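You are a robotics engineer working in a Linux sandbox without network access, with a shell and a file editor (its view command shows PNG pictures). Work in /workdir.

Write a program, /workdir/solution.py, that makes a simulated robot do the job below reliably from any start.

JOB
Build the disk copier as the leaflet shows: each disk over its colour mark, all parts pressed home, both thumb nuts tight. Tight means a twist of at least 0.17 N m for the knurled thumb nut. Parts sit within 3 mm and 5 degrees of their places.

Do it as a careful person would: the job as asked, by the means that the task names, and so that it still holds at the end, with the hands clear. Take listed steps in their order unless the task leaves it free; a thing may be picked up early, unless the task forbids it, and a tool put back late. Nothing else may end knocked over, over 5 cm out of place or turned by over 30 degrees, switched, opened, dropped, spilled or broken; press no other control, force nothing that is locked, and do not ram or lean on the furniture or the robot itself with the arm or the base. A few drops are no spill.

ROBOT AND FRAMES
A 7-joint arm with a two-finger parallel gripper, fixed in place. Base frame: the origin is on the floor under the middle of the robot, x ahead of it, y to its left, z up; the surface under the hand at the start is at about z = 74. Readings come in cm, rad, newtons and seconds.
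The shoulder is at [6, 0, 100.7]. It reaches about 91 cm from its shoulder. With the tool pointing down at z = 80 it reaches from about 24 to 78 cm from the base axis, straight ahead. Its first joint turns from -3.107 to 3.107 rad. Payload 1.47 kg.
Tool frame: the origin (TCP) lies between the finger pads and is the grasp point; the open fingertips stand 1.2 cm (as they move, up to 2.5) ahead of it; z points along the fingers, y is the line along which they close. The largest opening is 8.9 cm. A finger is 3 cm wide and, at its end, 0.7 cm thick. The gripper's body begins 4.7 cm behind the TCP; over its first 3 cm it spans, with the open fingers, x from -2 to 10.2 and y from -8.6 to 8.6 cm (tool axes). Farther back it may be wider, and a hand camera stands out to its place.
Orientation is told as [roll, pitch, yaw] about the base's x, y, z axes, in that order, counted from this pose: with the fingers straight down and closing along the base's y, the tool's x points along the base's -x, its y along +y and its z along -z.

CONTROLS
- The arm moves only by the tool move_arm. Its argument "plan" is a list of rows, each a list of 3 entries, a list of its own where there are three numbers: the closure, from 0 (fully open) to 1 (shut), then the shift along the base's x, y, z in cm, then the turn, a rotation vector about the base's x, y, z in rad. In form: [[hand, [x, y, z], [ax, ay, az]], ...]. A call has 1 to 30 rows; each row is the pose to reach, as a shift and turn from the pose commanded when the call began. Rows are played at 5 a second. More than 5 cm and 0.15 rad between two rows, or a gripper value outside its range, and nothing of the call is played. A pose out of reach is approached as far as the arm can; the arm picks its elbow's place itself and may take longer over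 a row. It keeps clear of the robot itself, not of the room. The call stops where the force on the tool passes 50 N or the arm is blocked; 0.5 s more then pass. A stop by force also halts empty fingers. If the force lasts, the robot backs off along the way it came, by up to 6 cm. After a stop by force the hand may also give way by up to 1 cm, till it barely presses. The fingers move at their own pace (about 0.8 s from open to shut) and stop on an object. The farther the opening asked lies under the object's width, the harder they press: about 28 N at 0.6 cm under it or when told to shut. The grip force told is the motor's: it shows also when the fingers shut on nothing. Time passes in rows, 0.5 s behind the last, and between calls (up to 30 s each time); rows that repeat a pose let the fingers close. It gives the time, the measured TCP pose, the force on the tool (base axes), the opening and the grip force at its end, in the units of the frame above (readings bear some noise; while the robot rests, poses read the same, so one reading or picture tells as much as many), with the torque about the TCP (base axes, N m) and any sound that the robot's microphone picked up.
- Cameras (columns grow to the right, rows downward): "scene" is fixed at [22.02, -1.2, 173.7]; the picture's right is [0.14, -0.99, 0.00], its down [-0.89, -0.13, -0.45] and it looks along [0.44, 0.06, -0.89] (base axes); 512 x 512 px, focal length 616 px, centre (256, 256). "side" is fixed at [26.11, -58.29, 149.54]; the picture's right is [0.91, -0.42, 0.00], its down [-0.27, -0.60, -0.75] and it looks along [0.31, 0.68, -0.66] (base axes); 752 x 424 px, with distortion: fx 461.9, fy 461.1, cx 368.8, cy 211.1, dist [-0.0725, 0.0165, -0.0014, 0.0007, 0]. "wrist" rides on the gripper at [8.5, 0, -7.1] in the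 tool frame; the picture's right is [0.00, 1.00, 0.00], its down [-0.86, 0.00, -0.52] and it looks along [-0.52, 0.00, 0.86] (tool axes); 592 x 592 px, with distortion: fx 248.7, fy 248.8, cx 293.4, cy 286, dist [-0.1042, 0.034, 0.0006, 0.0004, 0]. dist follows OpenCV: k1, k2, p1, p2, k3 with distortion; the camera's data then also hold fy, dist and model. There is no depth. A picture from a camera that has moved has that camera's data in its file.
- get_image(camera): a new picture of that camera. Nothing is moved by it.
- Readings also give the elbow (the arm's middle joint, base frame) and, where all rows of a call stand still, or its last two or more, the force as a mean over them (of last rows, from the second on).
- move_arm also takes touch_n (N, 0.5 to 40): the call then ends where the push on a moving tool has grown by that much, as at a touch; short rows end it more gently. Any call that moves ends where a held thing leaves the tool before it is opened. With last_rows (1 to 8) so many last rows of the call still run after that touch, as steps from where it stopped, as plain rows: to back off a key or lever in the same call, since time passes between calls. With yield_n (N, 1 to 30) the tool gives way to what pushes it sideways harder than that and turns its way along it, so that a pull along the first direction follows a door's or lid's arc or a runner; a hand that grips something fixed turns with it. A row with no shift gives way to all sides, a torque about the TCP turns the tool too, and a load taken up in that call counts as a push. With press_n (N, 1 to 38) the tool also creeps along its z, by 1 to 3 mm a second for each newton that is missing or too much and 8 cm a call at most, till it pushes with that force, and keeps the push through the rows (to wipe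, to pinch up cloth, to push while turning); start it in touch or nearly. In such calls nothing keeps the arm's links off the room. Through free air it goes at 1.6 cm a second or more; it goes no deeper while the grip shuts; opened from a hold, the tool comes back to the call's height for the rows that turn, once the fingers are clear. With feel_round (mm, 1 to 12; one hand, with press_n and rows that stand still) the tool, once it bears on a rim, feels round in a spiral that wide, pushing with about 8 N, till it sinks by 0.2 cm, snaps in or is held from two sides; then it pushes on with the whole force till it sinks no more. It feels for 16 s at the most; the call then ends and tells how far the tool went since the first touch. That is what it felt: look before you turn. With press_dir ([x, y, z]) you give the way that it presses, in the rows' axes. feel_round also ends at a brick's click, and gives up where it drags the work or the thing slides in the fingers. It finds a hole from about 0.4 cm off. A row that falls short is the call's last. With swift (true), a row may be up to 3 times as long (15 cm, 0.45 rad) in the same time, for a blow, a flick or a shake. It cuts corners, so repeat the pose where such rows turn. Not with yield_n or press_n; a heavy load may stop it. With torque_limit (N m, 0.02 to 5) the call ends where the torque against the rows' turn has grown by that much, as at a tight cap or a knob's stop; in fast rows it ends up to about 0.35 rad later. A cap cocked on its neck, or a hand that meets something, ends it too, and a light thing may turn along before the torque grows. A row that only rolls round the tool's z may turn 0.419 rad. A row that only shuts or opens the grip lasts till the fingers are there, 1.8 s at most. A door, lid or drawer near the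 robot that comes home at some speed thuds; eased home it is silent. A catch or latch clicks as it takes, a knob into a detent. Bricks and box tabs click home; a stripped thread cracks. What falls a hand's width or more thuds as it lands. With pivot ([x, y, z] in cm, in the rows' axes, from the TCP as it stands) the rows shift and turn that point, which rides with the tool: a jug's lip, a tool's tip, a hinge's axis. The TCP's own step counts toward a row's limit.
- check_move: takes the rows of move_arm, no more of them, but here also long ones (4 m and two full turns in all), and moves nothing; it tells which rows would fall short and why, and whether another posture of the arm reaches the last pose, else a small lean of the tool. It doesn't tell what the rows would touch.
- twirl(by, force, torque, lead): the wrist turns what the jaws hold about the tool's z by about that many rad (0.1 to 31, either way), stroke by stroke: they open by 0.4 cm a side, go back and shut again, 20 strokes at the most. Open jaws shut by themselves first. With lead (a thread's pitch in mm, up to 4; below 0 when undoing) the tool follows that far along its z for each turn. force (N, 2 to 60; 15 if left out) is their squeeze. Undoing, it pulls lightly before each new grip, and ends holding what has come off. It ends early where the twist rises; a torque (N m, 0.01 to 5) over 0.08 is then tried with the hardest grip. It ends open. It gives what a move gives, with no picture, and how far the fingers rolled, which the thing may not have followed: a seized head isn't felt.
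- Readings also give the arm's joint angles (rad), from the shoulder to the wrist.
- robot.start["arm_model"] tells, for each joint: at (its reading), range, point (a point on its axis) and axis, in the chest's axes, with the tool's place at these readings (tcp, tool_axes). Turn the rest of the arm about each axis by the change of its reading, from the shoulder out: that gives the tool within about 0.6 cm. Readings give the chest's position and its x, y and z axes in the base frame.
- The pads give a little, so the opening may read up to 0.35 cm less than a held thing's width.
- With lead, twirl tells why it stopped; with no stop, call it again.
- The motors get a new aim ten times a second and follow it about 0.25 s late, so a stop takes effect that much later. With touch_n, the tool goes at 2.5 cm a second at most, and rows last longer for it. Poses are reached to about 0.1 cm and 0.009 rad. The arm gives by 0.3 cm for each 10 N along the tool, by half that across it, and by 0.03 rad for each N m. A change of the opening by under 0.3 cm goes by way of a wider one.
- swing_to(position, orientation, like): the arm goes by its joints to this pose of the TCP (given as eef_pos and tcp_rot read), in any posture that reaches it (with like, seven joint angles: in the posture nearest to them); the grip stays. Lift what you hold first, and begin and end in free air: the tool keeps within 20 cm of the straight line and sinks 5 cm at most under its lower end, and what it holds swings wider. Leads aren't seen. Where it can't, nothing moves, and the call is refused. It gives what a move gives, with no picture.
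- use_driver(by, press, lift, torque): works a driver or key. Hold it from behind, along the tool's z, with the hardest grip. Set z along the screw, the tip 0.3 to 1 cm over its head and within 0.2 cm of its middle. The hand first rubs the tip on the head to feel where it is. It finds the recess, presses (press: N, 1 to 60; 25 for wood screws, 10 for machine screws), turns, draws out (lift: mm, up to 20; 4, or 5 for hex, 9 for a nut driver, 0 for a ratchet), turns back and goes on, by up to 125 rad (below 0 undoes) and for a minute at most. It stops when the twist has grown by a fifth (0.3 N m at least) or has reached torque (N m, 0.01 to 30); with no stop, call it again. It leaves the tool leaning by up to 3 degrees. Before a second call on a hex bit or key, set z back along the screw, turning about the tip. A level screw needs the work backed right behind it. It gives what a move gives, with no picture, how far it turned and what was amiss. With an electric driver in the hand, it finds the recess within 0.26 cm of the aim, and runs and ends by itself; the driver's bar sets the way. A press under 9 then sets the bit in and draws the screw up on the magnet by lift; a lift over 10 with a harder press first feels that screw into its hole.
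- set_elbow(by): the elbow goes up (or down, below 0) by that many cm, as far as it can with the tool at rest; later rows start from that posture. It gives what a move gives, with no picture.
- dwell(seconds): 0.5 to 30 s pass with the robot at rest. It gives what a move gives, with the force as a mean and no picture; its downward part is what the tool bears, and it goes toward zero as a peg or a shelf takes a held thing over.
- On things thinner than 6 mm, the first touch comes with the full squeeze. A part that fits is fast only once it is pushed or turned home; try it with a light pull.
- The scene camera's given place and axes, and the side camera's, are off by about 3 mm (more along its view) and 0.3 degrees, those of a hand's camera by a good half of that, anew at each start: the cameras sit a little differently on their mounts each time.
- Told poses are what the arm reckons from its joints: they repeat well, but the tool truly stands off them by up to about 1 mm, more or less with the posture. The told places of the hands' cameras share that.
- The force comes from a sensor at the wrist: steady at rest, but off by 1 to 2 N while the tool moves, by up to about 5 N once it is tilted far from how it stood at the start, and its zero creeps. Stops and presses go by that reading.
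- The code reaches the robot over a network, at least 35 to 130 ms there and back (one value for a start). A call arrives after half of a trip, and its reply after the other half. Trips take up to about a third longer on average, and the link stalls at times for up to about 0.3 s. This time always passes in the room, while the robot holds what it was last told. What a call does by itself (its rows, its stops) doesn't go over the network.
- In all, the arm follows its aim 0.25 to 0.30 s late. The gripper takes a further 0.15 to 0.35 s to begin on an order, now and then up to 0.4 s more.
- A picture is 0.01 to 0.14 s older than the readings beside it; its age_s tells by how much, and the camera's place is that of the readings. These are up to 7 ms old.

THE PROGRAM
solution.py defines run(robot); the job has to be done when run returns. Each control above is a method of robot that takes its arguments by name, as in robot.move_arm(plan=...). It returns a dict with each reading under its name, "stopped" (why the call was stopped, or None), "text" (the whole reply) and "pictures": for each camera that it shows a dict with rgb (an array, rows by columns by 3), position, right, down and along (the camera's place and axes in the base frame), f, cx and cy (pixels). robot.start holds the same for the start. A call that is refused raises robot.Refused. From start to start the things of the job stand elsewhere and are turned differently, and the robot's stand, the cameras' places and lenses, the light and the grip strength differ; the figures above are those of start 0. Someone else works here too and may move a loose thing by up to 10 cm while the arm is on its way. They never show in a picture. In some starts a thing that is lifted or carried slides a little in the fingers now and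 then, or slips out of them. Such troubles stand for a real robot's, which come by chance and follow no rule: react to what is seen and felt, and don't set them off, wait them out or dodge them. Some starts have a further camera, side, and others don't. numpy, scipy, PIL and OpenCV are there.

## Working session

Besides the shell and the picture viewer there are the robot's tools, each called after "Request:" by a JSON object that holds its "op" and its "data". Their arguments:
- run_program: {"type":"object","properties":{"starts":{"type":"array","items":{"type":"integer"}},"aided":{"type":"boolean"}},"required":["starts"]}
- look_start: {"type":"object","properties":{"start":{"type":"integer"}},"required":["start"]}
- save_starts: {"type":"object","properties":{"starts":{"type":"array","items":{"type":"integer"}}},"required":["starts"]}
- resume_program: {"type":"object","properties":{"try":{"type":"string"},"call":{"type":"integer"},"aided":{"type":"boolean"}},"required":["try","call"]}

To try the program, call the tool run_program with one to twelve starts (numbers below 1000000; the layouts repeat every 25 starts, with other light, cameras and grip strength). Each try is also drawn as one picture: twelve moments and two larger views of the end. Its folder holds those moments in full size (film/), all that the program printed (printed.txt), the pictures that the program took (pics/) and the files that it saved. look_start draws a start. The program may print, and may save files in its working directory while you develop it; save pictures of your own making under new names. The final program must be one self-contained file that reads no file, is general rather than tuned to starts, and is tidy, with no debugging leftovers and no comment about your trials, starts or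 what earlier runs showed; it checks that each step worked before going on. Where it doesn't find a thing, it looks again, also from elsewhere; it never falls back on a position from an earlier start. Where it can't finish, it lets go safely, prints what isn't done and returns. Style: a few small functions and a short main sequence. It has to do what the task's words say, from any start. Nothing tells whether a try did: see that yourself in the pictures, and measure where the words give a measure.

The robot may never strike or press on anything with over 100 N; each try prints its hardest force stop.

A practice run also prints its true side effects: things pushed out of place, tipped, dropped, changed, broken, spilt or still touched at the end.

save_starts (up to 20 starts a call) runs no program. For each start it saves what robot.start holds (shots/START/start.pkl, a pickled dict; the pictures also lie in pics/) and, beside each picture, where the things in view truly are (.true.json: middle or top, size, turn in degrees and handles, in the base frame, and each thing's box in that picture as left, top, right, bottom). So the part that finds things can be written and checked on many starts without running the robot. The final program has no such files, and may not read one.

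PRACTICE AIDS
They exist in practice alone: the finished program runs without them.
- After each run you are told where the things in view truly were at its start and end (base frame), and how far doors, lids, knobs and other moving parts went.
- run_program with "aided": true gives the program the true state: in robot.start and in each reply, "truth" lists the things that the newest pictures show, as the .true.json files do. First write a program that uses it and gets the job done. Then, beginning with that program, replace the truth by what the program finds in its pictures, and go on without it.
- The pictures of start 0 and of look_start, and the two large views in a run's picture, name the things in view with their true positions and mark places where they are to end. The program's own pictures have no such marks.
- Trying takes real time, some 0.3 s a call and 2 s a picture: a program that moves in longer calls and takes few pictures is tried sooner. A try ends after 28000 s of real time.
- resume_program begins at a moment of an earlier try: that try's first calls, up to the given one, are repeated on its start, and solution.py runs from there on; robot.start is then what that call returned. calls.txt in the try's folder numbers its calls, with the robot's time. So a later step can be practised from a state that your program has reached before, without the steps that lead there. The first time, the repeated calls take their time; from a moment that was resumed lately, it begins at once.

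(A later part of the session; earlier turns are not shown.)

```bash
cd /workdir && cat src/60_job.py src/70_main.py
```

```text
# ---------------------------------------------------------------- handling

NUDGES = [0.075 * np.sqrt(k) * np.array([np.cos(2.4 * k), np.sin(2.4 * k)]) for k in range(22)]
Goal = namedtuple("Goal", "holder place depth")      # a pose in a holder's frame, at the bottom of a slot that deep


class Handler(Scout):
    """Takes parts, carries them and leaves them."""

    def __init__(self, robot):
        super().__init__(robot)
        self.origin, self.width = None, 0      # where the held part came from, and the opening that holds it
        self.missed = []      # tool poses in which the fingers did not get a part

    def plan(self, name, grasps, goals, drawbacks, rise):
        """The best way to carry a part; it shuns grasps that have failed."""
        for missed in self.missed:
            tool = inverse(self.bench.poses[name]) @ missed
            grasps = [(width, tools, hold + 3 * nearly(tools, tool, 1.5, 0.4)) for width, tools, hold in grasps]
        return plan_carry(self.linkage, self.bench, name, grasps, goals, drawbacks, rise)

    def straddle(self, grip):
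        """Reaches round a part that only just fits: one finger pushes it on till the other drops past it."""
        closing = grip[:3, 1]
        foot = min(apply(grip, [(x, WIDEST / 2 + 0.7, fingertip(WIDEST)) for x in (-1.5, 1.5)]), key=lambda point: point[2])
        tilted = twist(foot, np.r_[0, 0, 0, 0.13 * np.cross(Z, closing)]) @ grip
        steps = ((tilted, 0.35, 1.0), (tilted, -0.25, 0.15), (grip, -0.45, 0.03))
        return any(self.arm.move(shift(offset * closing) @ pose, step, touch_n=6) for pose, offset, step in steps)

    def reach(self, name, grip, width):
        """Brings the open fingers round a part, for a very thin one down to the floor; tells whether they met something."""
        if width + REACH_IN > WIDEST:
            return self.straddle(grip)
        if np.ptp(span(SHAPES[name].solid.at(self.bench.poses[name]))) > 0.6:
            return self.arm.move(grip, 1.0, touch_n=6)
        self.arm.move(shift(0.2 * Z) @ grip, 1.0, touch_n=6)
        self.arm.rise(-0.8, 0.1, touch_n=3)
        return self.arm.rise(0.1)

    def pick(self, name, plan):
        """Looks at a part from above and from close by, and lifts it with the planned grasp."""
        arm, poses = self.arm, self.bench.poses
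        self.travel(self.overhead(poses[name] @ plan.tool))
        arm.open(plan.width + REACH_IN)
        far = arm.look()
        self.sight(name, [far], 0.3)
        grip = poses[name] @ plan.tool
        self.travel(shift(0, 0, span(SHAPES[name].solid.at(poses[name]))[1] + 1 - apply(grip, 2.6 * Z)[2]) @ grip)
        near = arm.look()
        if name in LOOSE:
            self.sight(name, [near], 0.15)
        self.sight(name, [far, near], 0.15)
        grip = poses[name] @ plan.tool
        if not self.reach(name, grip, plan.width):
            arm.open(0)
        if arm.closure < 1 or abs(arm.opening - plan.width) > 0.4:
            self.missed.append(grip)
            raise Trouble(f"the fingers did not get the {name}")
        error = inverse(grip) @ arm.pose
        tool = plan.tool @ shift(error[:3, 3] * (1, 0, 1)) @ turn(rotation_between(np.eye(4), error) * Y)
        self.held, self.grasp, self.width = name, inverse(tool), arm.opening
        self.origin, self.bench.holders[name] = (poses[name], self.bench.holders[name]), None
        must(arm.rise(2.5, 0.8))

    def check_grasp(self, view):
        """Finds where the part is in the fingers, in case it has slid or swung."""
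        shape, tool = SHAPES[self.held], self.arm.pose
        side, closing, along = tool[:3, :3].T
        ways = np.array([[*0.04 * closing, 0, 0, 0], [*0.04 * side, 0, 0, 0], [0, 0, 0.04, *0.005 * along],
                         [0, 0, 0.6, 0, 0, 0], [*0.3 * side, 0, 0, 0], [0, 0, 0, *0.1 * closing]])
        still, slid, swung = (fit(shape, tool @ self.grasp, [view], self.bench.solids(self.held), ways[:count],
                                  apply(tool, 1.5 * Z)) for count in (3, 4, 6))
        if max(still.share, slid.share, swung.share) < 0.34 and still.count:
            raise Trouble(f"the {self.held} does not show in the fingers as it should")
        if swung.share > max(1.35 * still.share, 1.35 * slid.share, 0.5):
            self.grasp = inverse(tool) @ swung.pose
        elif slid.share > 1.12 * still.share:
            self.slide((slid.pose - tool @ self.grasp)[2, 3])

    def slide(self, rise):
        self.grasp = inverse(self.arm.pose) @ shift(0, 0, rise) @ self.arm.pose @ self.grasp

    def tool_over(self, goal, height, nudge=(0, 0)):
        return self.bench.poses[goal.holder] @ shift(nudge, height) @ goal.place @ inverse(self.grasp)

    def height_over(self, goal):
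        return (self.arm.pose @ self.grasp - self.bench.poses[goal.holder] @ goal.place)[2, 3]

    def aim_at(self, holder, doubt):
        """Looks at the held part and at what it is to go into, unless it hides that."""
        view = self.arm.look()
        self.check_grasp(view)
        if self.held != "top bar":
            self.confirm(holder, [view], loose(doubt, 0.05 * doubt, 0.001))

    def hover(self, goal):
        """Carries the held part to just above a slot, taking aim on the way."""
        self.travel(self.overhead(self.tool_over(goal, goal.depth)))
        self.aim_at(goal.holder, 0.3)
        self.travel(self.tool_over(goal, goal.depth + 3.5))
        if self.arm.move(self.tool_over(goal, goal.depth + 1.5), 0.5, touch_n=6):
            must(self.arm.rise(1.5))
        self.aim_at(goal.holder, 0.1)

    def touch(self, goal, nudge, start=1.5):
        """Lets the held part down a little way into a slot; tells whether it met something."""
        self.arm.move(self.tool_over(goal, goal.depth + start, nudge), touch_n=6)
        return self.arm.move(self.tool_over(goal, goal.depth - 0.7, nudge), 0.25, touch_n=4)

    def sidle(self, goal, nudge):
        """Leads a disk in corner first, pushing a wall that leans inward out of its way; tells whether it met something."""
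        arm, corner = self.arm, shift(0, 3.5, 0)
        tilted = goal._replace(place=goal.place @ corner @ turn(-0.17 * X) @ inverse(corner))
        arm.move(self.tool_over(tilted, goal.depth + 1, nudge - 0.5 * Y[:2]), 1.5, touch_n=6)
        if arm.rise(-1.45, 0.25, touch_n=4):
            return True
        arm.move(self.tool_over(tilted, goal.depth - 0.45, nudge + 0.45 * Y[:2]), 0.1, touch_n=2.5)
        pivot = arm.aim @ self.grasp @ corner @ shift(0.4 * Z)
        upright = pivot @ turn(0.17 * X) @ inverse(pivot) @ arm.aim
        return arm.move(upright, 0.2, touch_n=4) or arm.move(self.tool_over(goal, goal.depth - 0.7, nudge), 0.1, touch_n=4)

    def goes_in(self, goal, nudge, enter, slack, force):
        """Tries once to push the held part down its slot, and takes it back up if it stays higher than the slack."""
        arm, heard = self.arm, self.arm.snaps
        if not enter(goal, nudge) and self.height_over(goal) > 1:
            arm.rise(0.7 - self.height_over(goal), 0.4, touch_n=8)
        if self.height_over(goal) < 0.9 and arm.snaps == heard:
            arm.rise(-self.height_over(goal) - (0.6 if force else 0), 0.15, touch_n=force or 5)
        if arm.snaps > heard and self.height_over(goal) > 0.06:      # a catch may take before the part is quite down
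            arm.rise(-0.5, 0.1, touch_n=10)
        if arm.snaps > heard or self.height_over(goal) < slack:
            return True
        must(arm.rise(goal.depth + 1.5 - self.height_over(goal), 1.5))
        return False

    def feel_slide(self, goal):
        """Touches the held part down beside its slot, to learn how far it has slid in the fingers."""
        must(self.arm.rise(2.5, 1.5))
        if self.touch(goal, (0, 0.7 * np.sign(goal.place[1, 3] + 0.1)), 4):
            self.slide(goal.depth - self.height_over(goal))
            must(self.arm.rise(1.5))

    def lower(self, goal, force):
        """Puts the held part into a slot, and pushes it on to the bottom with a force; it feels for the way in."""
        self.hover(goal)
        if self.goes_in(goal, (0, 0), self.touch, 0.2, force):
            return
        if goal.depth > 1:
            self.feel_slide(goal)
        enter = self.sidle if goal.depth > 5 else self.touch
        for nudge in NUDGES:
            if goal.depth < 1:
                self.aim_at(goal.holder, 0.1)
            if self.goes_in(goal, nudge, enter, np.clip(goal.depth - 0.7, 0.2, 0.9), force):
                return
        raise Trouble(f"the {self.held} does not go in")

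    def release(self, pose, holder=None):
        """Leaves the held part at a pose, and lifts the fingers over it."""
        name, self.held = self.held, None
        self.arm.open(self.arm.opening + LET_GO)
        self.bench.put(name, pose, holder)
        must(self.arm.rise(span(SHAPES[name].solid.at(pose))[1] + 2 - apply(self.arm.aim, 2.6 * Z)[2], 1.5))

    def set_down(self, pose, holder=None):
        """Leaves the held part in a holder's slot, or on what lies under the pose."""
        if holder in ("rack", "tray"):
            place = inverse(self.bench.poses[holder]) @ pose
            self.lower(Goal(holder, place, SLAB - place[2, 3]), 4)
        else:
            self.travel(shift(0, 0, 1.5) @ pose @ inverse(self.grasp))
            self.check_grasp(self.arm.look())
            self.arm.move(shift(0, 0, -0.7) @ pose @ inverse(self.grasp), 0.25, touch_n=3)
        self.release(pose, holder)

    def set_aside(self, name):
        """Leaves a part in its slot, or else on a free spot, upright if that can be done; tells whether it could."""
        sag = 0.6 if name in NUTS else 0      # a nut is so low that the fingertips may meet the table first
        for goals, holder in resting_places(self.bench, name, self.shoulder):
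            drawbacks = np.zeros(len(goals)) if holder else righting_costs(self.linkage, self.bench, name, goals)
            goals, drawbacks = goals[drawbacks < np.inf], drawbacks[drawbacks < np.inf]
            plan = self.plan(name, grasps_of(name, self.bench.poses[name]), shift(0, 0, sag) @ goals, drawbacks, 3)
            if plan.cost < np.inf:
                self.pick(name, plan)
                self.set_down(goals[plan.goal], holder)
                if name in WALLS and not holder:
                    self.tell_ends(name)
                else:
                    self.sight(name, [self.arm.look()], 0.4)
                return True
        return False

    def press(self, name):
        """Presses on a part's top with the shut fingertips; tells how far above its seat it stays."""
        arm, seat = self.arm, self.bench.seat(name)
        tools = np.array([seat @ turn(k * PI / 4 * Z) @ DOWN @ turn(lean * axis)
                          for k in range(8) for axis in (X, Y) for lean in np.arange(-4, 5) * 0.12])
        tips = box(1.5, 0.7, (fingertip(0), fingertip(0))).corners() @ tools[:, :3, :3].swapaxes(1, 2)
        lowest = tips[..., 2:] < tips[..., 2:].min(1, keepdims=True) + 0.01
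        tools[:, :3, 3] = apply(seat, top_of(SHAPES[name])) - (tips * lowest).sum(1) / lowest.sum(1)
        costs = tightness(self.linkage, tools, hand_solid(0), 3, self.bench.solids(name)) + lean_cost(tools)
        if costs.min() == np.inf:
            raise Trouble(f"the fingers cannot press the {name}")
        tool = tools[np.argmin(costs + 0.1 * np.linalg.norm(rotation_between(arm.aim, tools), axis=1))]
        self.travel(self.overhead(tool))
        arm.open(0)
        self.travel(shift(0, 0, 2.5) @ tool)
        heard = arm.snaps
        arm.rise(-3, 0.3, touch_n=4)
        if arm.snaps == heard:
            arm.rise(-2.5, 0.15, touch_n=20)
        left = arm.pose[2, 3] - tool[2, 3]
        must(arm.move(shift(0, 0, 2.5) @ tool))
        return left

    def let_go(self):
        """Puts back what the fingers still hold, or else sets it down where it is, and lifts the hand clear."""
        arm = self.arm
        if self.held and arm.opening > self.width - 0.15:
            try:
                self.set_down(*self.origin)
            except Trouble:
                if self.held and arm.opening > self.width - 0.15:
                    arm.rise(TABLE - arm.aim[2, 3], 0.4, touch_n=4)
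        if self.held:
            self.lost = arm.pose @ self.grasp
            self.bench.forget(self.held)
        self.held = None
        arm.open(arm.opening + LET_GO)
        arm.rise(5, 1.5)
        self.travel(self.overhead(arm.aim))


# ---------------------------------------------------------------- the job

AWKWARD = 7      # a plan that costs more than this is worth a new grasp on the way
ATTEMPTS = 6


class Job(Handler):
    """Fits the parts to the base."""

    def __init__(self, robot):
        super().__init__(robot)
        self.undone = list(SEATS)
        self.mended = 0      # how many of the pops heard have been seen to

    def plan_fitting(self, name):
        """The plan that takes a part straight to its seat, its place there, and how far above that it is left."""
        seat = self.bench.seats[name]
        choices = [(flat(*seat[:4]) @ alike, early) for alike in SHAPES[name].alike for early in sorted({0, seat.glides})]
        goals = np.array([self.bench.poses["base"] @ shift(0, 0, early) @ place for place, early in choices])
        grasps = turning_grasps() if name in NUTS else grasps_of(name, self.bench.poses[name])
        plan = self.plan(name, grasps, goals, [early for _, early in choices], seat.mouth - seat.z + 2)
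        return plan, *choices[plan.goal or 0]

    def make_way(self, name):
        """Stands a part where it can be taken better, or else moves one of its neighbours; tells whether it could."""
        if self.bench.astray(name) and self.set_aside(name):
            return True
        if name == "front wall" and "back wall" in self.undone:      # the leaflet has both in one step
            self.install("back wall")
            return True
        return any(self.set_aside(other) for other in self.bench.neighbours(name, 10))

    def prepare(self, name):
        """Moves loose parts till there is a good way to take a part to its seat, and returns that way."""
        if name == CARDS[0] and self.bench.astray(name) and not self.bench.astray(CARDS[1]):
            self.bench.swap(*CARDS)      # they are alike, and the one that still stands is in the other's way
        for moves in range(6):
            riders = [other for other in self.bench.neighbours(name, 0.6) if name == "top bar"
                      and span(SHAPES[other].solid.at(self.bench.poses[other]))[1] > TABLE + RESTS + 0.4]
            plan, place, early = self.plan_fitting(name)
            movable = self.bench.astray(name) and name not in WALLS and moves < (1 if name in CARDS else 2)
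            awkward = plan.cost == np.inf or (plan.cost > AWKWARD and movable)
            if not (riders or awkward) or not self.make_way([*riders, name][0]):
                break
        if plan.cost == np.inf:
            raise Trouble(f"the fingers cannot get at the {name}")
        return plan, place, early

    def bring(self, name):
        """Takes a part to its seat and leaves it there."""
        seat = self.bench.seats[name]
        for _ in range(3):
            plan, place, early = self.prepare(name)
            self.pick(name, plan)
            if name not in NUTS:
                force = 0 if early else 12 if seat.snaps else 5
                self.lower(Goal("base", shift(0, 0, early) @ place, seat.mouth - seat.z - early), force)
            elif not self.start_thread(seat):
                self.set_down(*self.origin)
                self.bench.poses[name] = self.bench.poses[name] @ shift(1.2 * Z) @ turn(PI * X)      # it is upside down
                continue
            return self.release(self.bench.poses["base"] @ place, "base")
        raise Trouble(f"the {name} takes the thread neither way up")

    def wound_back(self, tool):
        """A pose of the tool, turned about its own axis so that the wrist has room for a stroke."""
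        tools = np.array([tool @ turn(k * PI / 12 * Z) for k in range(24)])
        return tools[np.argmin(abs(self.linkage.solve(tools)[0][:, 6] + 1.7))]

    def start_thread(self, seat):
        """Sets the held nut on its stud and turns it till it withstands a light pull; False if it just slides over the stud."""
        arm, base = self.arm, self.bench.poses["base"]
        place = inverse(base) @ self.wound_back(base @ flat(*seat[:4]) @ inverse(self.grasp)) @ self.grasp
        goal = Goal("base", flat(*seat[:3], heading(place[:3, 0])), seat.mouth - seat.z)
        self.hover(goal)
        for nudge in NUDGES:
            must(arm.move(self.tool_over(goal, goal.depth + 0.8, nudge)))
            arm.move(self.tool_over(goal, -0.1, nudge), 0.15, touch_n=4)
            if self.height_over(goal) < 0.25 and not arm.rise(1.5, 0.15, touch_n=6):
                return False
            turned = twist((arm.aim @ self.grasp)[:3, 3], np.array([0, 0, -0.1, 0, 0, -2.6])) @ arm.aim
            must(arm.move(turned))
            if arm.rise(0.8, 0.1, touch_n=3):
                must(arm.move(shift(0, 0, 0.05) @ turned))
                return True
        raise Trouble(f"the {self.held} does not take the thread")

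    def tighten(self, name):
        """Runs a nut down its stud till the twist rises, and pulls it up well over the twist asked for."""
        arm, seat = self.arm, self.bench.seat(name)
        for _ in range(6):
            tool = self.wound_back(seat @ shift(0, 0, 0.2 + fingertip(2.4) + 2 * PITCH) @ DOWN)
            arm.open(2.4 + REACH_IN)
            self.travel(shift(0, 0, 3) @ tool)
            must(arm.move(tool, 1.0, touch_n=6))
            tight = "twist" in (arm.twirl(4 * PI, lead=10 * PITCH, torque=0.22) or "")
            if tight:
                arm.twirl(2.0, lead=10 * PITCH, torque=0.3)
            arm.open(2.4 + REACH_IN)
            arm.rise(1.5, 1.5)      # this may fall short till the wrist is unwound
            must(arm.move(arm.aim @ turn(-arm.joints[6] / 2 * Z)))
            must(arm.rise(2, 1.5))
            if tight:
                return
        raise Trouble(f"the {name} does not get tight")

    def stands_proud(self, name):
        """Looks whether a part stands higher than its seat; it is trouble if it is not there at all."""
        match = self.refit(name, [self.arm.look()], loose(0.05, 0.01, 0.4, 0.005))
        if match.share < 0.35:
            raise Trouble(f"the {name} does not show in its seat")
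        return (match.pose - self.bench.seat(name))[2, 3] > 0.3

    def secure(self, name, heard):
        """Makes sure that a part in its seat is home: heard to snap, seen to be down, pressed or screwed tight."""
        if name in NUTS:
            self.tighten(name)
            if self.stands_proud(name):
                raise Trouble(f"the {name} has not gone down")
        elif self.arm.snaps == heard and (self.bench.seats[name].snaps or self.stands_proud(name)):
            if abs(self.press(name)) > 0.25 and self.arm.snaps == heard:
                raise Trouble(f"the {name} does not go home")

    def install(self, name):
        """Fits a part; after trouble it lets go, looks where things are and tries again."""
        heard = self.arm.snaps
        for attempt in range(ATTEMPTS):
            try:
                if attempt:
                    self.let_go()
                    self.look_again(name)
                if not self.bench.fitted(name):
                    self.bring(name)
                self.secure(name, heard)
                return self.undone.remove(name)
            except Trouble as trouble:
                print(f"Trouble with the {name}: {trouble}.")
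        raise Trouble(f"the {name} could not be fitted")

    def find_popped(self):
        """After a catch was heard to pop, the part that looks least seated is to be pressed again, or fitted anew if it leans."""
        arm, bench = self.arm, self.bench
        names = [name for name, seat in SEATS.items() if seat.snaps and bench.fitted(name)]
        if arm.pops == self.mended or not names:
            return
        self.mended = arm.pops
        if arm.pops > ATTEMPTS:
            raise Trouble("parts keep popping out of their catches")
        views = self.look_round(apply(bench.poses["base"], 5 * Z), 28, ALL_ROUND, "base", *SEATS)
        self.confirm("base", views, loose(0.3, 0.02, 0.001))
        poses = {name: self.refit(name, views, loose(0.3, 0.02, 0.1, 0.2)).pose for name in names}
        offsets = {name: np.linalg.norm(apply(poses[name] - bench.poses[name], top_of(SHAPES[name]))) for name in names}
        name = max(names, key=offsets.get)
        self.undone.insert(0, name)
        if offsets[name] > 0.4:
            bench.put(name, poses[name])


def run(robot):
    job = Job(robot)
    try:
        job.get_bearings()
        while job.undone:
            job.install(job.undone[0])
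            job.find_popped()
        print("The copier is built, and both nuts are tight.")
    except Exception as trouble:
        print(f"Stopped, since {trouble}. Not done: {', '.join(job.undone)}.")
    try:
        job.let_go()
    except Trouble as trouble:
        print(f"The hand is not clear: {trouble}.")
```

```bash
cd /workdir && cat src/50_plan.py
```

```text
# ---------------------------------------------------------------- planning

REACH_IN, LET_GO = 0.8, 0.5      # how much wider than a part the fingers open to take it and to leave it


class Bench:
    """What is known of the things on the table; holders tells what each part stands in, slots where it came from."""

    def __init__(self):
        self.poses, self.holders, self.slots, self.seats = {}, {}, {}, dict(SEATS)

    def solids(self, *without):
        things = [SHAPES[name].solid.at(pose) for name, pose in self.poses.items() if name not in without]
        return union([box(150, 150, (TABLE - 5, TABLE)), *things])

    def middle(self):
        """The frame on the table halfway from the rack to the tray."""
        rack, tray = self.poses["rack"], self.poses["tray"]
        return flat(*(rack + tray)[:2, 3] / 2, TABLE, heading((tray - rack)[:3, 3]))

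    def seat(self, name):
        return self.poses["base"] @ flat(*self.seats[name][:4])

    def home(self, name):
        holder, slot = self.slots[name]
        return self.poses[holder] @ slot, holder

    def fitted(self, name):
        return self.holders.get(name) == "base"

    def astray(self, name):
        """Whether a part lies about, with no slot or out of it."""
        return name in LOOSE or self.holders[name] is None

    def put(self, name, pose, holder=None):
        self.poses[name], self.holders[name] = pose, holder

    def forget(self, *names):
        for name in names:
            self.poses.pop(name, None)
            self.holders.pop(name, None)

    def swap(self, a, b):
        for table in (self.poses, self.holders, self.slots):
            table[a], table[b] = table[b], table[a]

    def neighbours(self, name, reach):
        """The loose parts within reach of a part, nearest first."""
        solid = SHAPES[name].solid.at(self.poses[name])
        gaps = {other: distances(SHAPES[other].solid.at(self.poses[other]).corners(), solid).min()
                for other in LOOSE if other != name and not self.fitted(other)}
        return sorted((other for other in gaps if gaps[other] < reach), key=gaps.get)

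    def correct(self, name, pose):
        """Moves a thing together with all that stands in it."""
        change = pose @ inverse(self.poses[name])
        for other in self.poses:
            if name in (other, self.holders.get(other)):
                self.poses[other] = change @ self.poses[other]


def pinches(solid, axis, weight):
    """Ways to pinch a solid along an axis: its width, the tool's poses, and how poor a hold each one is."""
    low, high = solid.corners().min(0), solid.corners().max(0)
    half, closing = (high - low) / 2, np.eye(3)[axis]
    pad = np.array([(u, 0, -v) for u in np.arange(-1.35, 1.5, 0.3) for v in np.arange(0.1, 4.0, 0.2)])
    tips = []
    for angle in np.arange(48) * PI / 24:
        along = turn(angle * closing)[:3, :3] @ (X if axis == 2 else Z)
        side = np.cross(closing, along)
        deep, wide = abs(along) @ half, abs(side) @ half
        depths = [d for d in (0.6, 0.8, 1.0, 1.25, 1.5, 1.8, 2.2, 2.6, 3.1, 3.7, 4.4, 5.2) if d < 2 * deep + 0.7]
        offsets = [s * k for s in (0.25, 0.5, 0.8, 1.1, 1.5, 2, 2.6, 3.4) if s < wide + 0.9 for k in (-1, 1)]
        pose = frame((low + high) / 2 - deep * along, [side, closing, along])
        tips += [pose @ shift(offset, 0, depth) for offset in [0] + offsets for depth in depths]
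    tips = np.array(tips)
    touching = (distances(pad @ tips[:, :3, :3].swapaxes(1, 2) + tips[:, None, :3, 3], solid) == 0).any(-1)
    tips, touching = tips[touching.sum(1) > 3], touching[touching.sum(1) > 3]
    shares = touching / touching.sum(1, keepdims=True)
    middles = shares @ pad
    spread = np.sqrt(shares @ (pad ** 2).sum(1) - (middles ** 2).sum(1))
    lever = np.linalg.norm((np.einsum("nij,nj->ni", tips[:, :3, :3], middles) + tips[:, :3, 3] - weight)[:, :2], axis=1)
    depth = (touching * -pad[:, 2]).max(1) + 0.1
    length = depth + (touching * (pad[:, 2] + 9)).max(1) - 8.9
    edge_on = half[axis] < 0.5
    hold = (0.8 + 0.7 * lever) / spread + 1 / depth + 1 / length + 0.4 * middles[:, 0] ** 2 + 1.5 * edge_on
    tools = tips @ shift(0, 0, -fingertip(2 * half[axis]))
    return 2 * half[axis], np.concatenate([tools @ flip for flip in HALF_TURNS]), np.tile(hold, 2)


def lean_cost(tools):
    lean = np.arccos(np.clip(-tools[..., 2, 2], -1, 1))
    level = np.arcsin(np.clip(abs(tools[..., 2, 1]), 0, 1))
    return np.where((lean < 1.2) & (level < 0.9), lean + 2 * lean ** 2 + 3 * level, np.inf)


def tightness(linkage, tools, hand, rise, obstacles):
    """How cramped the arm is at each of the tool's poses and above them; inf where it cannot be there."""
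    joints, margin = linkage.solve(tools)
    margin = np.minimum(margin, linkage.solve(shift(0, 0, rise) @ tools)[1])
    costs, able = np.full(len(tools), np.inf), margin > 0.04
    room = np.minimum(gap(tools[able, None] @ hand.poses, hand.halves, obstacles),
                      gap(linkage.link_poses(joints[able]), linkage.links.halves, obstacles) - 0.5)
    eyes, tips = (tools[able] @ LENS)[:, :3, 3], (tools[able] @ shift(3 * Z))[:, :3, 3]
    hidden = ray_hits(eyes + 2 * Z, tips - eyes, obstacles, -0.4) < 0.8
    cramp = 5 * np.maximum(0.3 - margin[able], 0) + 8 * np.maximum(0.55 - room, 0) ** 2 + hidden
    costs[able] = np.where(room > 0.08, cramp, np.inf)
    for height in (4, 8, 12):
        able = np.flatnonzero(costs < np.inf)
        costs[able[gap(shift(0, 0, height) @ tools[able, None] @ hand.poses, hand.halves, obstacles, 0.1) < 0.08]] = np.inf
    return costs


def skimming_grasps(plate, thin, axis):
    """The grasps along an axis of a plate that lies on either face, with a corner of each fingertip just clear of the floor."""
    half, closing, tools, hold = plate.halves[0], np.eye(3)[axis], [], []
    for face, lean, share in itertools.product((1, -1), np.arange(-8, 9) * PI / 24, np.linspace(-0.8, 0.8, 15)):
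        up = face * np.eye(3)[thin]
        along, offset = apply(turn(lean * closing), -up), share * half * np.cross(closing, up)
        side, corner = np.cross(closing, along), plate.poses[0, :3, 3] + offset + (0.13 - half[thin]) * up
        tip = frame(corner + 1.5 * np.sign(side @ up) * side, [side, closing, along])
        tools += [tip @ shift(0, 0, -fingertip(2 * half[axis])) @ flip for flip in HALF_TURNS]
        hold += 2 * [4 + 1.5 * np.linalg.norm(offset)]
    return 2 * half[axis], np.array(tools), np.array(hold)


def grasps_of(name, pose):
    shape = SHAPES[name]
    grasps, body = [pinches(solid, axis, middle_of(shape)) for solid, axis in shape.grips], shape.grips[0][0]
    if name in WALLS:
        return grasps + [skimming_grasps(body, 1, 2)]
    if name in PLATES and abs(pose[2, 0]) > 0.8:
        return grasps + [skimming_grasps(body, 0, 1)]
    if name in NUTS:
        return [(width, np.concatenate([k @ tools for k in shape.alike]), np.tile(hold, len(shape.alike)))
                for width, tools, hold in grasps]
    return grasps


def turning_grasps():
    """The grasps in which a nut lies on the tool's axis."""
    tools = np.array([flat(0, 0, 0.2 + fingertip(2.4), k * PI / 12) @ DOWN for k in range(24)])
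    return [(2.4, tools, np.zeros(24))]


Plan = namedtuple("Plan", "cost tool width goal")      # tool: its pose in the part's frame; goal: a number


def plan_carry(linkage, bench, name, grasps, goals, drawbacks, rise):
    """The best grasp with which a part can be taken from where it is to one of the goals."""
    shape, now, obstacles = SHAPES[name], bench.poses[name], bench.solids(name)
    best = Plan(np.inf, None, 0, None)
    for width, tools, hold in grasps:
        taking, leaving = hand_solid(width, width + REACH_IN), hand_solid(width, width + LET_GO)
        snug = hand_solid(width + 0.1)
        hold = hold + lean_cost(now @ tools)
        tools, hold = tools[hold < best.cost], hold[hold < best.cost]
        pairs = hold[:, None] + lean_cost(goals @ tools[:, None]) + drawbacks
        order, pick = np.argsort(pairs, axis=None), np.full(len(tools), np.nan)
        for first in range(0, len(order), 150):
            batch = order[first:first + 150]
            if pairs.flat[batch[0]] >= best.cost:
                break
            grasp, goal = np.divmod(batch, len(goals))
            new = np.unique(grasp[np.isnan(pick[grasp])])
            if len(new):
                fits = gap(tools[new, None] @ snug.poses, snug.halves, shape.solid) > 0
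                pick[new] = np.where(fits, tightness(linkage, now @ tools[new], taking, 4, obstacles), np.inf)
            costs = pairs.flat[batch] + pick[grasp]
            hopeful = costs < best.cost
            if hopeful.any():
                costs[hopeful] += tightness(linkage, goals[goal[hopeful]] @ tools[grasp[hopeful]], leaving, rise, obstacles)
                k = costs.argmin()
                if costs[k] < best.cost:
                    best = Plan(costs[k], tools[grasp[k]], width, goal[k])
    return best


def free_spots(bench, name, shoulder):
    """A few points with much room round them, on the tray and on the table between it and the rack."""
    spots = np.r_[apply(bench.middle(), list(itertools.product(range(-16, 17, 2), range(-16, 5, 2), [0]))),
                  apply(bench.poses["tray"], list(itertools.product((-3, 0, 3), range(-9, 1, 3), [SLAB])))]
    things = bench.solids(name)
    higher = things.corners()[:, 2].reshape(-1, 8).max(1) > spots[:, 2:] + 0.2
    room = np.where(higher, distances(spots + 0.5 * Z, things), np.inf).min(1)
    merit = np.minimum(room, 10) - 0.1 * abs(np.linalg.norm((spots - shoulder)[:, :2], axis=1) - 52)
    chosen = []
    for k in np.argsort(-merit):
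        if not chosen or merit[k] > 2.5 and np.linalg.norm(spots[k] - chosen, axis=1).min() > 7:
            chosen.append(spots[k])
    return chosen[:6]


def steady(shape, attitude):
    """Whether a shape stays as it is laid down in an attitude."""
    corners = apply(attitude, shape.solid.corners() - middle_of(shape))
    feet = corners[corners[:, 2] < corners[:, 2].min() + 0.1, :2]
    return min(feet.max(0).min(), -feet.min(0).max()) > 0.35


def propped(bench, shape):
    """Poses in which a plate stands on the table and leans on a side of the tray or the rack, as steeply as it will stay."""
    half, middle = shape.grips[0][0].halves[0, 0], middle_of(shape)[2]
    lean = np.arccos(min(SLAB / (1.1 * middle), 0.98))
    foot = shift(-(half + 0.05) / np.cos(lean) - np.tan(lean) * (SLAB - half * np.sin(lean)), 0, half * np.sin(lean))
    sides = [turn(angle * Z) @ shift(-7.34, y, 0) for angle in (0, PI) for y in (-9, -4.5, 0, 4.5, 9)]
    sides += [turn(angle * Z) @ shift(-13.45, y, 0) for angle in (PI / 2, -PI / 2) for y in (-3, 3)]
    return np.array([bench.poses[slab] @ side @ foot @ turn(lean * Y) for slab in ("tray", "rack") for side in sides])


def resting_places(bench, name, shoulder):
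    """Groups of poses in which a part may be left, with their holder: its slot, then ever farther from upright."""
    shape = SHAPES[name]
    if name in bench.slots and name not in CARDS:      # a card's slot is too narrow to find again
        pose, holder = bench.home(name)
        yield pose @ np.array(shape.alike), holder
    for half in HALF_TURNS if name in PLATES else ():
        yield propped(bench, shape) @ half, None
    spots, spins = free_spots(bench, name, shoulder), shape.alike[:3 if name in NUTS else 1]
    for attitudes in (ATTITUDES[3:5], ATTITUDES[1:3]) if name in WALLS else (ATTITUDES[:1], ATTITUDES[1:5], ATTITUDES[5:]):
        ways = [turn(k * PI / 4 * Z) @ attitude @ spin
                for attitude in attitudes if steady(shape, attitude) for spin in spins for k in range(8)]
        if ways:
            yield np.array([resting(shape, spot, way) for spot in spots for way in ways]), None


def righting_costs(linkage, bench, name, poses):
    """How cramped the arm would be on taking a part from each of the poses so as to stand it up; inf where it has no room."""
    shape, obstacles = SHAPES[name], bench.solids(name)
    costs = np.where(gap(shift(0.3 * Z) @ poses[:, None] @ shape.solid.poses, shape.solid.halves, obstacles) > 0.1, 0, np.inf)
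    if poses[0, 2, 2] > 0.9:
        return costs
    tops, middles = (poses @ np.r_[point, 1] for point in (top_of(shape), middle_of(shape)))
    tools = [flat(*top[:2], max(top[2], middle[2]), heading(pose[:3, 2] + 0.01 * pose[:3, 0])) @ turn(0.9 * Y)
             @ shift(4.7 * Z) @ DOWN @ flip for pose, top, middle in zip(poses, tops, middles) for flip in HALF_TURNS]
    return costs + tightness(linkage, np.array(tools), hand_solid(3, 4), 4, obstacles).reshape(-1, 2).min(1)


def raised(linkage, pose, level):
    """The pose lifted to a level, and drawn in as far as it takes to reach it there."""
    inward = (linkage.points[0] - pose[:3, 3]) * (1, 1, 0)
    steps = np.arange(0, np.clip(np.linalg.norm(inward) - 40, 1, 30), 2)
    poses = np.array([shift(k * unit(inward) + max(level - pose[2, 3], 0) * Z) @ pose for k in steps])
    return poses[np.argmax(linkage.solve(poses)[1] > 0.02)]


def plan_way(linkage, start, wrist, end, carried, obstacles):
    """Poses that lead the tool, with the solid that it carries, clear of the obstacles to the end; wrist: the last joint now."""
    best, lowest = None, min(start[2, 3], end[2, 3])
    for level in lowest + np.arange(0, 45, 4):
        a, b = raised(linkage, start, level), raised(linkage, end, level)
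        ends, margins = linkage.solve(np.array([a, b]))
        if margins.min() < -0.9:
            continue
        ends[0, 6] = wrist + wrap(ends[0, 6] - wrist)
        for count in range(1, 150):
            joints = np.linspace(*ends, count + 1)
            swing = linkage.tools(joints)
            if (np.linalg.norm(np.diff(swing[:, :3, 3], axis=0), axis=1).max() < 4.5
                    and np.linalg.norm(rotation_between(swing[:-1], swing[1:]), axis=1).max() < 0.14):
                break
        up, down = line(start, a), line(b, end)
        sides = np.concatenate([up, down])
        room = min(gap(swing[:, None] @ carried.poses, carried.halves, obstacles, 3).min(),
                   gap(linkage.link_poses(joints), linkage.links.halves, obstacles, 3).min(),
                   3 + 20 * gap(sides[:, None] @ carried.poses, carried.halves, obstacles).min())
        if best is None or room > best[0]:
            best = room, np.concatenate([up, swing[1:-1], [b], down])
        if room > 2.9:
            break
    if best is None or best[0] < 0.5:
        raise Trouble("there is no clear way for the arm")
    return best[1]
```

```bash
cd /workdir && cat src/55_scout.py
```

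```text
# ---------------------------------------------------------------- looking round

HIGH = 31      # a height of the tool over the table at which it clears all that stands there
ALL_ROUND = (0.8, 2.4, 3.9, 5.5)


def viewpoint(target, distance, yaw, lean=0.0):
    """The tool's pose from which the hand's camera has a point in the middle of its picture."""
    return shift(target) @ turn(yaw * Z) @ DOWN @ turn(lean * Y) @ shift(-apply(LENS, distance * Z))


def solve_mount(views, fits, base):
    """The camera's offset and the one pose of the base that agree best with its poses in the views."""
    points = np.array(list(itertools.product((-11, -4, 4, 11), (-4.5, 4.5), (0, 3))) + [(-12, 0, 13), (12, 0, 13)])
    seen = [view.project(apply(pose, points)) for view, pose in zip(views, fits)]

    def poses(x):
        return shift(x[:3]) @ turn(x[3:6]), base @ flat(x[6], x[7], 0, x[8])

    def errors(x):
        mount, pose = poses(x)
        misses = [view.correct(mount).project(apply(pose, points)) - pixels for view, pixels in zip(views, seen)]
        return np.r_[np.ravel(misses), x[:3] / (0.2, 0.2, 0.5), x[3:6] / 0.004]

    return poses(optimize.least_squares(errors, np.zeros(9), loss="soft_l1", f_scale=0.5).x)


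class Scout:
    """Moves the arm through free air and finds things."""

    def __init__(self, robot):
        self.arm, self.bench, self.white = Arm(robot), Bench(), None
        self.linkage = self.arm.linkage
        self.shoulder = self.linkage.points[0]
        self.held, self.grasp = None, None      # the part in the hand, and its pose in the tool frame
        self.lost = None      # the last known pose of a part that has gone missing
        scene = View(robot.start["pictures"]["scene"])
        self.centre = scene.eye + scene.pose[:3, 2] * (TABLE - scene.eye[2]) / scene.pose[2, 2]

    def carried(self):
        hand = hand_solid(self.arm.opening)
        return union([hand, SHAPES[self.held].solid.at(self.grasp)]) if self.held else hand

    def travel(self, pose):
        """Goes to a pose through free air; where the arm falls short, it goes on from a better posture."""
        arm = self.arm
        for _ in range(3):
            stopped = arm.follow(plan_way(self.linkage, arm.aim, arm.joints[6], pose, self.carried(), self.bench.solids(self.held)))
            must(stopped != OUT_OF_REACH and stopped)
            arm.settle()
            if not stopped:
                break
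        must(stopped)

    def overhead(self, pose):
        """The tool's pose raised till all that it carries is higher than the posts."""
        lowest = span(self.carried().at(pose))[0]
        return raised(self.linkage, pose, pose[2, 3] + TABLE + STUD_TOP + 1.5 - lowest)

    def look_round(self, target, distance, sides, *without):
        """Views of a point from some sides, told from the way out from the robot, as far as the arm gets there."""
        views, hand, obstacles = [], self.carried(), self.bench.solids(self.held)
        ways = sorted(itertools.product((1, 1.25, 1.5), (0, -0.3, 0.3), (0, 0.25, 0.5, -0.25, -0.45)),
                      key=lambda way: 2 * way[0] + 0.5 * abs(way[1]) + abs(way[2]))
        for side in heading(target - self.shoulder) + np.array(sides):
            poses = np.array([viewpoint(target, k * distance, side + yaw, lean) for k, yaw, lean in ways])
            eyes = (poses @ LENS)[:, :3, 3]
            clear = ray_hits(eyes, target - eyes, self.bench.solids(self.held, *without)) > 0.93
            joints, margins = self.linkage.solve(poses)
            room = np.minimum(gap(poses[:, None] @ hand.poses, hand.halves, obstacles, 3),
                              gap(self.linkage.link_poses(joints), self.linkage.links.halves, obstacles, 3))
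            for pose in poses[clear & (margins > 0.1) & (room > 2.9)][:1]:
                self.travel(pose)
                views.append(self.arm.look())
        return views

    def sweep(self, radius):
        """Views from an arc high over the place that the scene camera looks at."""
        views = []
        for angle in heading(self.centre - self.shoulder) + 0.3 * np.arange(-3, 4):
            self.travel(flat(*self.shoulder[:2], TABLE + HIGH, angle) @ flat(radius, 0, 0, PI / 2) @ DOWN)
            views.append(self.arm.look())
        self.white = white_of(views)
        return views

    def sights(self, colour, views, *without):
        """The views with their layers for a colour; what is known and is no mere floor is left out of them."""
        covers = [SHAPES[name].solid.at(pose) for name, pose in self.bench.poses.items()
                  if name not in ("rack", "tray", "top bar", "bar rests", *without)]
        return [(view, colour_layers(view, colour, self.white, covers)) for view in views]

    def colour_order(self, views, places, *without):
        """For each of the disks' colours the place that has it, and how clearly they show."""
        table = np.array([colour_at(places, self.sights(colour, views, *without)).mean(1) for colour in DISK_COLOURS])
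        order = optimize.linear_sum_assignment(-table)[1]
        return order, table[range(6), order].mean()

    def refit(self, name, views, doubt, searches=(1.0, 0.3)):
        if self.held:
            self.bench.poses[self.held] = self.arm.pose @ self.grasp
        return fit(SHAPES[name], self.bench.poses[name], views, self.bench.solids(name), doubt, searches=searches)

    def shown_at(self, name, pose, views, least):
        """The pose, near the given one, at which the views show a part's edges and some of its colour; None if they do not."""
        shape, others = SHAPES[name], self.bench.solids(name)
        match = fit(shape, pose, views, others, sliding(shape, pose, 0.1, (0.15, 0.15, 0.4)))
        points = apply(match.pose, probes(shape)[2])
        tints = np.concatenate([sample(layers, view.project(points))[view.shows(points, others), 0]
                                for view, layers in self.sights(shape.colour, views, *self.bench.poses)])
        tinted = tints.sum() > 0.05 * len(tints) or name in WALLS      # a wall shows its tint only where it lies flat
        return match.pose if match.share > least and tinted else None

    def confirm(self, name, views, doubt):
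        """Corrects a thing's pose from the views; it is trouble if they do not show it there."""
        match = self.refit(name, views, doubt)
        if match.share < 0.35:
            raise Trouble(f"the {name} is not where it was")
        self.bench.correct(name, match.pose)

    def sight(self, name, views, slack):
        """Corrects a part's pose from the views, by way of the rack or tray if it stands in one."""
        holder = self.bench.holders.get(name)
        if holder in ("rack", "tray"):
            self.confirm(holder, views, loose(slack, 0.05 * slack, 0.001))
            self.confirm(name, views, loose(0.05, 0.002, 0.01, 0.005))
        else:
            self.confirm(name, views, loose(slack, 0.15 * slack))

    def find_standing(self, name, views, centre, reach, floor=TABLE, part=None):
        """The two ways round in which a large flat thing, or a part of it, may stand where its colour shows."""
        shape = SHAPES[name] if part is None else SHAPES[name]._replace(solid=part)
        points = lattice(centre, reach, [floor - centre[2, 3] + 2 * shape.solid.halves[0, 2]], 1.0)
        pose, merit = search(shape, self.sights(shape.colour, views), points, self.bench.solids(name), shift(floor * Z))
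        if merit < 0.35:
            raise Trouble(f"the {name} was not found")
        middle = shape.solid.poses[0]
        return [pose @ middle @ half @ inverse(middle) for half in HALF_TURNS]

    def find_holders(self, views):
        """Finds the tray and the rack, and what stands in their slots."""
        bench, dots = self.bench, np.outer(np.linspace(-0.5, 0.5, 5), Y)
        stick = apply(SLOTS["boot stick"][1], top_of(SHAPES["boot stick"]) + dots)[None]
        tabs = np.array([apply(slot, top_of(SHAPES["red disk"]) + dots) for slot in DISK_SLOTS])
        purple = self.sights("purple", views)
        bench.put("tray", max(self.find_standing("tray", views, shift(self.centre), 55),
                              key=lambda pose: colour_at(apply(pose, stick), purple).mean()))
        bench.put("rack", max(self.find_standing("rack", views, shift(self.centre), 55, part=RACK_FRONT),
                              key=lambda pose: self.colour_order(views, apply(pose, tabs))[1]))
        for name in ("tray", "rack"):
            self.confirm(name, views, loose(0.6, 0.04, 0.001))
        order, clearness = self.colour_order(views, apply(bench.poses["rack"], tabs))
        if clearness < 0.35:
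            raise Trouble("the disks were not found")
        disks = {f"{colour} disk": ("rack", DISK_SLOTS[k]) for colour, k in zip(DISK_COLOURS, order)}
        bench.slots.update({**SLOTS, **disks})
        for name in bench.slots:
            bench.put(name, *bench.home(name))

    def find_base(self, views):
        fits = [fit(SHAPES["base"], pose, views, self.bench.solids("base"), loose(0.6, 0.04, 0.001))
                for pose in self.find_standing("base", views, self.bench.middle(), 30)]
        best = max(fits, key=lambda match: match.share + self.colour_order(views, apply(match.pose, MARKS))[1])
        self.bench.put("base", best.pose)

    def find_bar(self, views):
        bench = self.bench
        bench.put("top bar", self.find_standing("top bar", views, bench.middle(), 30, TABLE + RESTS)[0], "bar rests")
        self.confirm("top bar", views, loose(0.6, 0.04))
        bench.put("bar rests", bench.poses["top bar"])
        bench.slots["top bar"] = ("bar rests", np.eye(4))

    def find_others(self, names, views):
        """Finds things that are no part of the job, where they are there, so as to keep clear of them."""
        middle = self.bench.middle()
        for name in names:
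            shape, yaws = SHAPES[name], heading(middle[:3, 0]) + np.array([-1, 1]) * (PI if name == "cell holder" else 0.3)
            points = lattice(middle, 75, [13], 1.5) if name in LEAFLETS else lattice(middle @ shift(50, 0, 0), 22, [1.5], 0.7)
            pose, merit = search(shape, self.sights(shape.colour, views), points, self.bench.solids(), shift(TABLE * Z), yaws)
            if merit > (0.35 if name in LEAFLETS else 0.25):
                self.bench.put(name, pose)

    def calibrate(self):
        """Finds how the hand's camera sits on its mount, from views of the base all round."""
        base = self.bench.poses["base"]
        views = self.look_round(apply(base, 3 * Z), 28, (0.6, 1.8, 3.1, 4.3, 5.5), "base")
        fits = [self.refit("base", [view], loose(0.5, 0.03, 0.3, 0.01)) for view in views]
        clear = [(view, match.pose) for view, match in zip(views, fits) if match.share > 0.4]
        if len(clear) < 3:
            raise Trouble("the base does not show clearly")
        self.arm.mount, self.bench.poses["base"] = solve_mount(*zip(*clear), base)
        return views

    def guess(self, name, views, barred):
        """The point at which a part most likely lies: anywhere on the bench, or ever farther round where it was lost."""
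        shape, bar, others = SHAPES[name], self.bench.poses["bar rests"], union([self.bench.solids(), *barred])
        sights = self.sights(shape.colour, views)
        if name in LOOSE:
            points = lattice(self.bench.middle() @ shift(12, -4, 0), (43, 32), (0.7, 1.7, 2.7), 0.7)
        else:
            points = lattice(shift(self.lost[:2, 3], TABLE), 5 + 7 * len(barred), (0.7, 2.3, 4.5, 7), 0.7)
        found = [search(shape, sights, points, others)]
        if name == "power module":      # it hardly shows on the dark bar
            found.append(search(shape, sights, lattice(bar, (13, 2.4), [1.5], 0.3), others, shift(0, 0, bar[2, 3] + 0.6)))
        return apply(max(found, key=lambda entry: entry[1])[0], middle_of(shape))

    def identify(self, names, spot, views):
        """Which of some parts of one colour lies at a spot, and how; None if none of them does."""
        sights, solids = self.sights(SHAPES[names[0]].colour, views), self.bench.solids()
        starts = lattice(shift(spot + 0.6 * Z), 0.7, [0], 0.7).reshape(-1, 3)
        floors = np.unique((starts[:, 2] - ray_hits(starts, -Z, solids)).round(1))
        found = {name: locate(SHAPES[name], spot, sights, solids, floors) for name in names}
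        name = max(found, key=lambda name: found[name][0])
        merit, pose = found[name]
        if merit > 1.25 or name not in LOOSE and self.shown_at(name, pose, views, 0.62) is not None:
            depths = floors - span(SHAPES[name].solid.at(pose))[0]      # it cannot have sunk into its floor
            return name, shift(depths[depths < 0.25].max(initial=0) * Z) @ pose
        return None

    def find_loose(self, names, views):
        """Finds parts that lie about, by their colours in the views, and makes sure of each from close by."""
        missing, barred = list(names), [cylinder(24, (TABLE - 5, TABLE + HIGH))]
        while missing and len(barred) < 7:
            shape = SHAPES[missing[0]]
            spot = self.guess(missing[0], views, barred)
            close = self.look_round(spot, min(15.5 + 2.2 * shape.solid.halves.max(), 29), ALL_ROUND)
            alike = [name for name in missing if SHAPES[name].colour == shape.colour and name != NUTS[NUTS[0] in missing]]
            found = self.identify(alike, spot, close) if close else None
            if found:
                self.bench.put(*found)
                missing.remove(found[0])
            else:
                barred.append(box(1.5, 1.5, 5).at(shift(spot)))
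                views = close + (self.overview() if missing[0] in LOOSE else views)
        if missing:
            raise Trouble(f"the {missing[0]} was not found")

    def overview(self):
        """Views of the whole bench from above."""
        places = apply(self.bench.middle(), [(-4, -12, 0), (-4, 10, 0), (16, 10, 0), (36, 12, 0), (36, -12, 0), (16, -14, 0)])
        return [view for k, place in enumerate(places) for view in self.look_round(place + 3 * Z, 32, [(0.7, -0.7)[k % 2]])]

    def find_parts(self, views):
        """Finds anew the loose parts that are not yet fitted; the fan may stand in a slot of the tray."""
        bench, slot = self.bench, self.bench.poses["tray"] @ FAN_SLOT
        names = [name for name in LOOSE if not bench.fitted(name)]
        bench.forget(*names)
        if "fan" in names and colour_at(lattice(slot, (0, 2), (3, 4, 5), 1), self.sights("black", views)).mean() > 0.55:
            bench.put("fan", slot, "tray")
        self.find_loose([name for name in names if name not in bench.poses], views)

    def read_marks(self, views):
        order, clearness = self.colour_order(views, apply(self.bench.poses["base"], MARKS), "base")
        if clearness < 0.3:
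            raise Trouble("the colour marks do not show")
        for colour, k in zip(DISK_COLOURS, order):
            self.bench.seats[f"{colour} disk"] = SEATS[f"{colour} disk"]._replace(x=DISK_X[k])

    def survey(self, radius):
        """Finds all the things of the job."""
        self.arm.open(WIDEST)
        self.travel(raised(self.linkage, self.arm.aim, TABLE + HIGH))
        self.bench = Bench()
        views = self.sweep(radius)
        for find in (self.find_holders, self.find_bar, self.find_base):
            find(views)
        self.find_others(LEAFLETS, views)
        close = self.calibrate()
        self.read_marks(close)
        views = [view.correct(self.arm.mount) for view in views + close] + self.overview()
        for name in ("tray", "rack", "top bar"):
            self.confirm(name, views, loose(0.3, 0.02, 0.001))
        self.find_others(("battery", "cell holder"), views)
        self.find_parts(views)

    def get_bearings(self):
        """Surveys the bench, and again from elsewhere if something is not found."""
        for radius in (56, 50, 61):
            try:
                return self.survey(radius)
            except Trouble as trouble:
                print(f"Looking again: {trouble}.")
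        raise Trouble("the things of the job were not all found")

    def find_moved(self, name, views):
        """Makes sure of a large thing's pose, and looks for it round about if it is not there."""
        shape, was = SHAPES[name], self.bench.poses[name]
        if self.refit(name, views, loose(0.5, 0.03, 0.001)).share < 0.35:
            inside = [other for other, holder in self.bench.holders.items() if holder == name]
            points = lattice(was, 14, [2 * shape.solid.halves[0, 2]], 1.0)
            sights, others = self.sights(shape.colour, views, name, *inside), self.bench.solids(name, *inside)
            self.bench.correct(name, search(shape, sights, points, others, was, (-0.8, 0.8))[0])
        self.confirm(name, views, loose(0.6, 0.04, 0.001))

    def look_for(self, name, pose, holder):
        """Looks from several sides whether a part is at a pose, or near it, and notes it there if so; returns the views."""
        self.bench.put(name, pose, holder)
        views = self.look_round(apply(pose, top_of(SHAPES[name])), 22, ALL_ROUND, name)
        self.bench.forget(name)
        pose = self.shown_at(name, pose, views, 0.54) if views else None
        if pose is not None:
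            self.bench.put(name, pose, holder)
        return views

    def tell_ends(self, name):
        """Looks which end of a wall is its top; that does not show from its back."""
        bench, middle = self.bench, middle_of(SHAPES[name])
        pose = bench.poses[name]
        views = self.look_round(apply(pose, middle), 24, ALL_ROUND, name)
        fits = [fit(SHAPES[name], pose @ twist(middle, np.r_[0, 0, 0, angle * Y]), views, bench.solids(name), loose(0.3, 0.05))
                for angle in (0, PI)]
        bench.put(name, max(fits, key=lambda match: match.share).pose)
        self.confirm(name, views, loose(0.1, 0.02))

    def look_again(self, name):
        """Finds out where things are now, and a part that has given trouble above all."""
        bench, views = self.bench, self.overview()
        for large in ("base", "tray", "rack"):
            self.find_moved(large, views)
        self.lost = bench.poses.get(name, self.lost)
        bench.forget(name)
        for pose, holder in ([] if name in LOOSE else [bench.home(name)]) + [(bench.seat(name), "base")]:
            if name not in bench.poses and np.linalg.norm((pose - self.lost)[:2, 3]) < 15:
                views = views + self.look_for(name, pose, holder)
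        if name not in bench.poses and name not in LOOSE:
            self.find_loose([name], views)
        self.find_parts(views)
```

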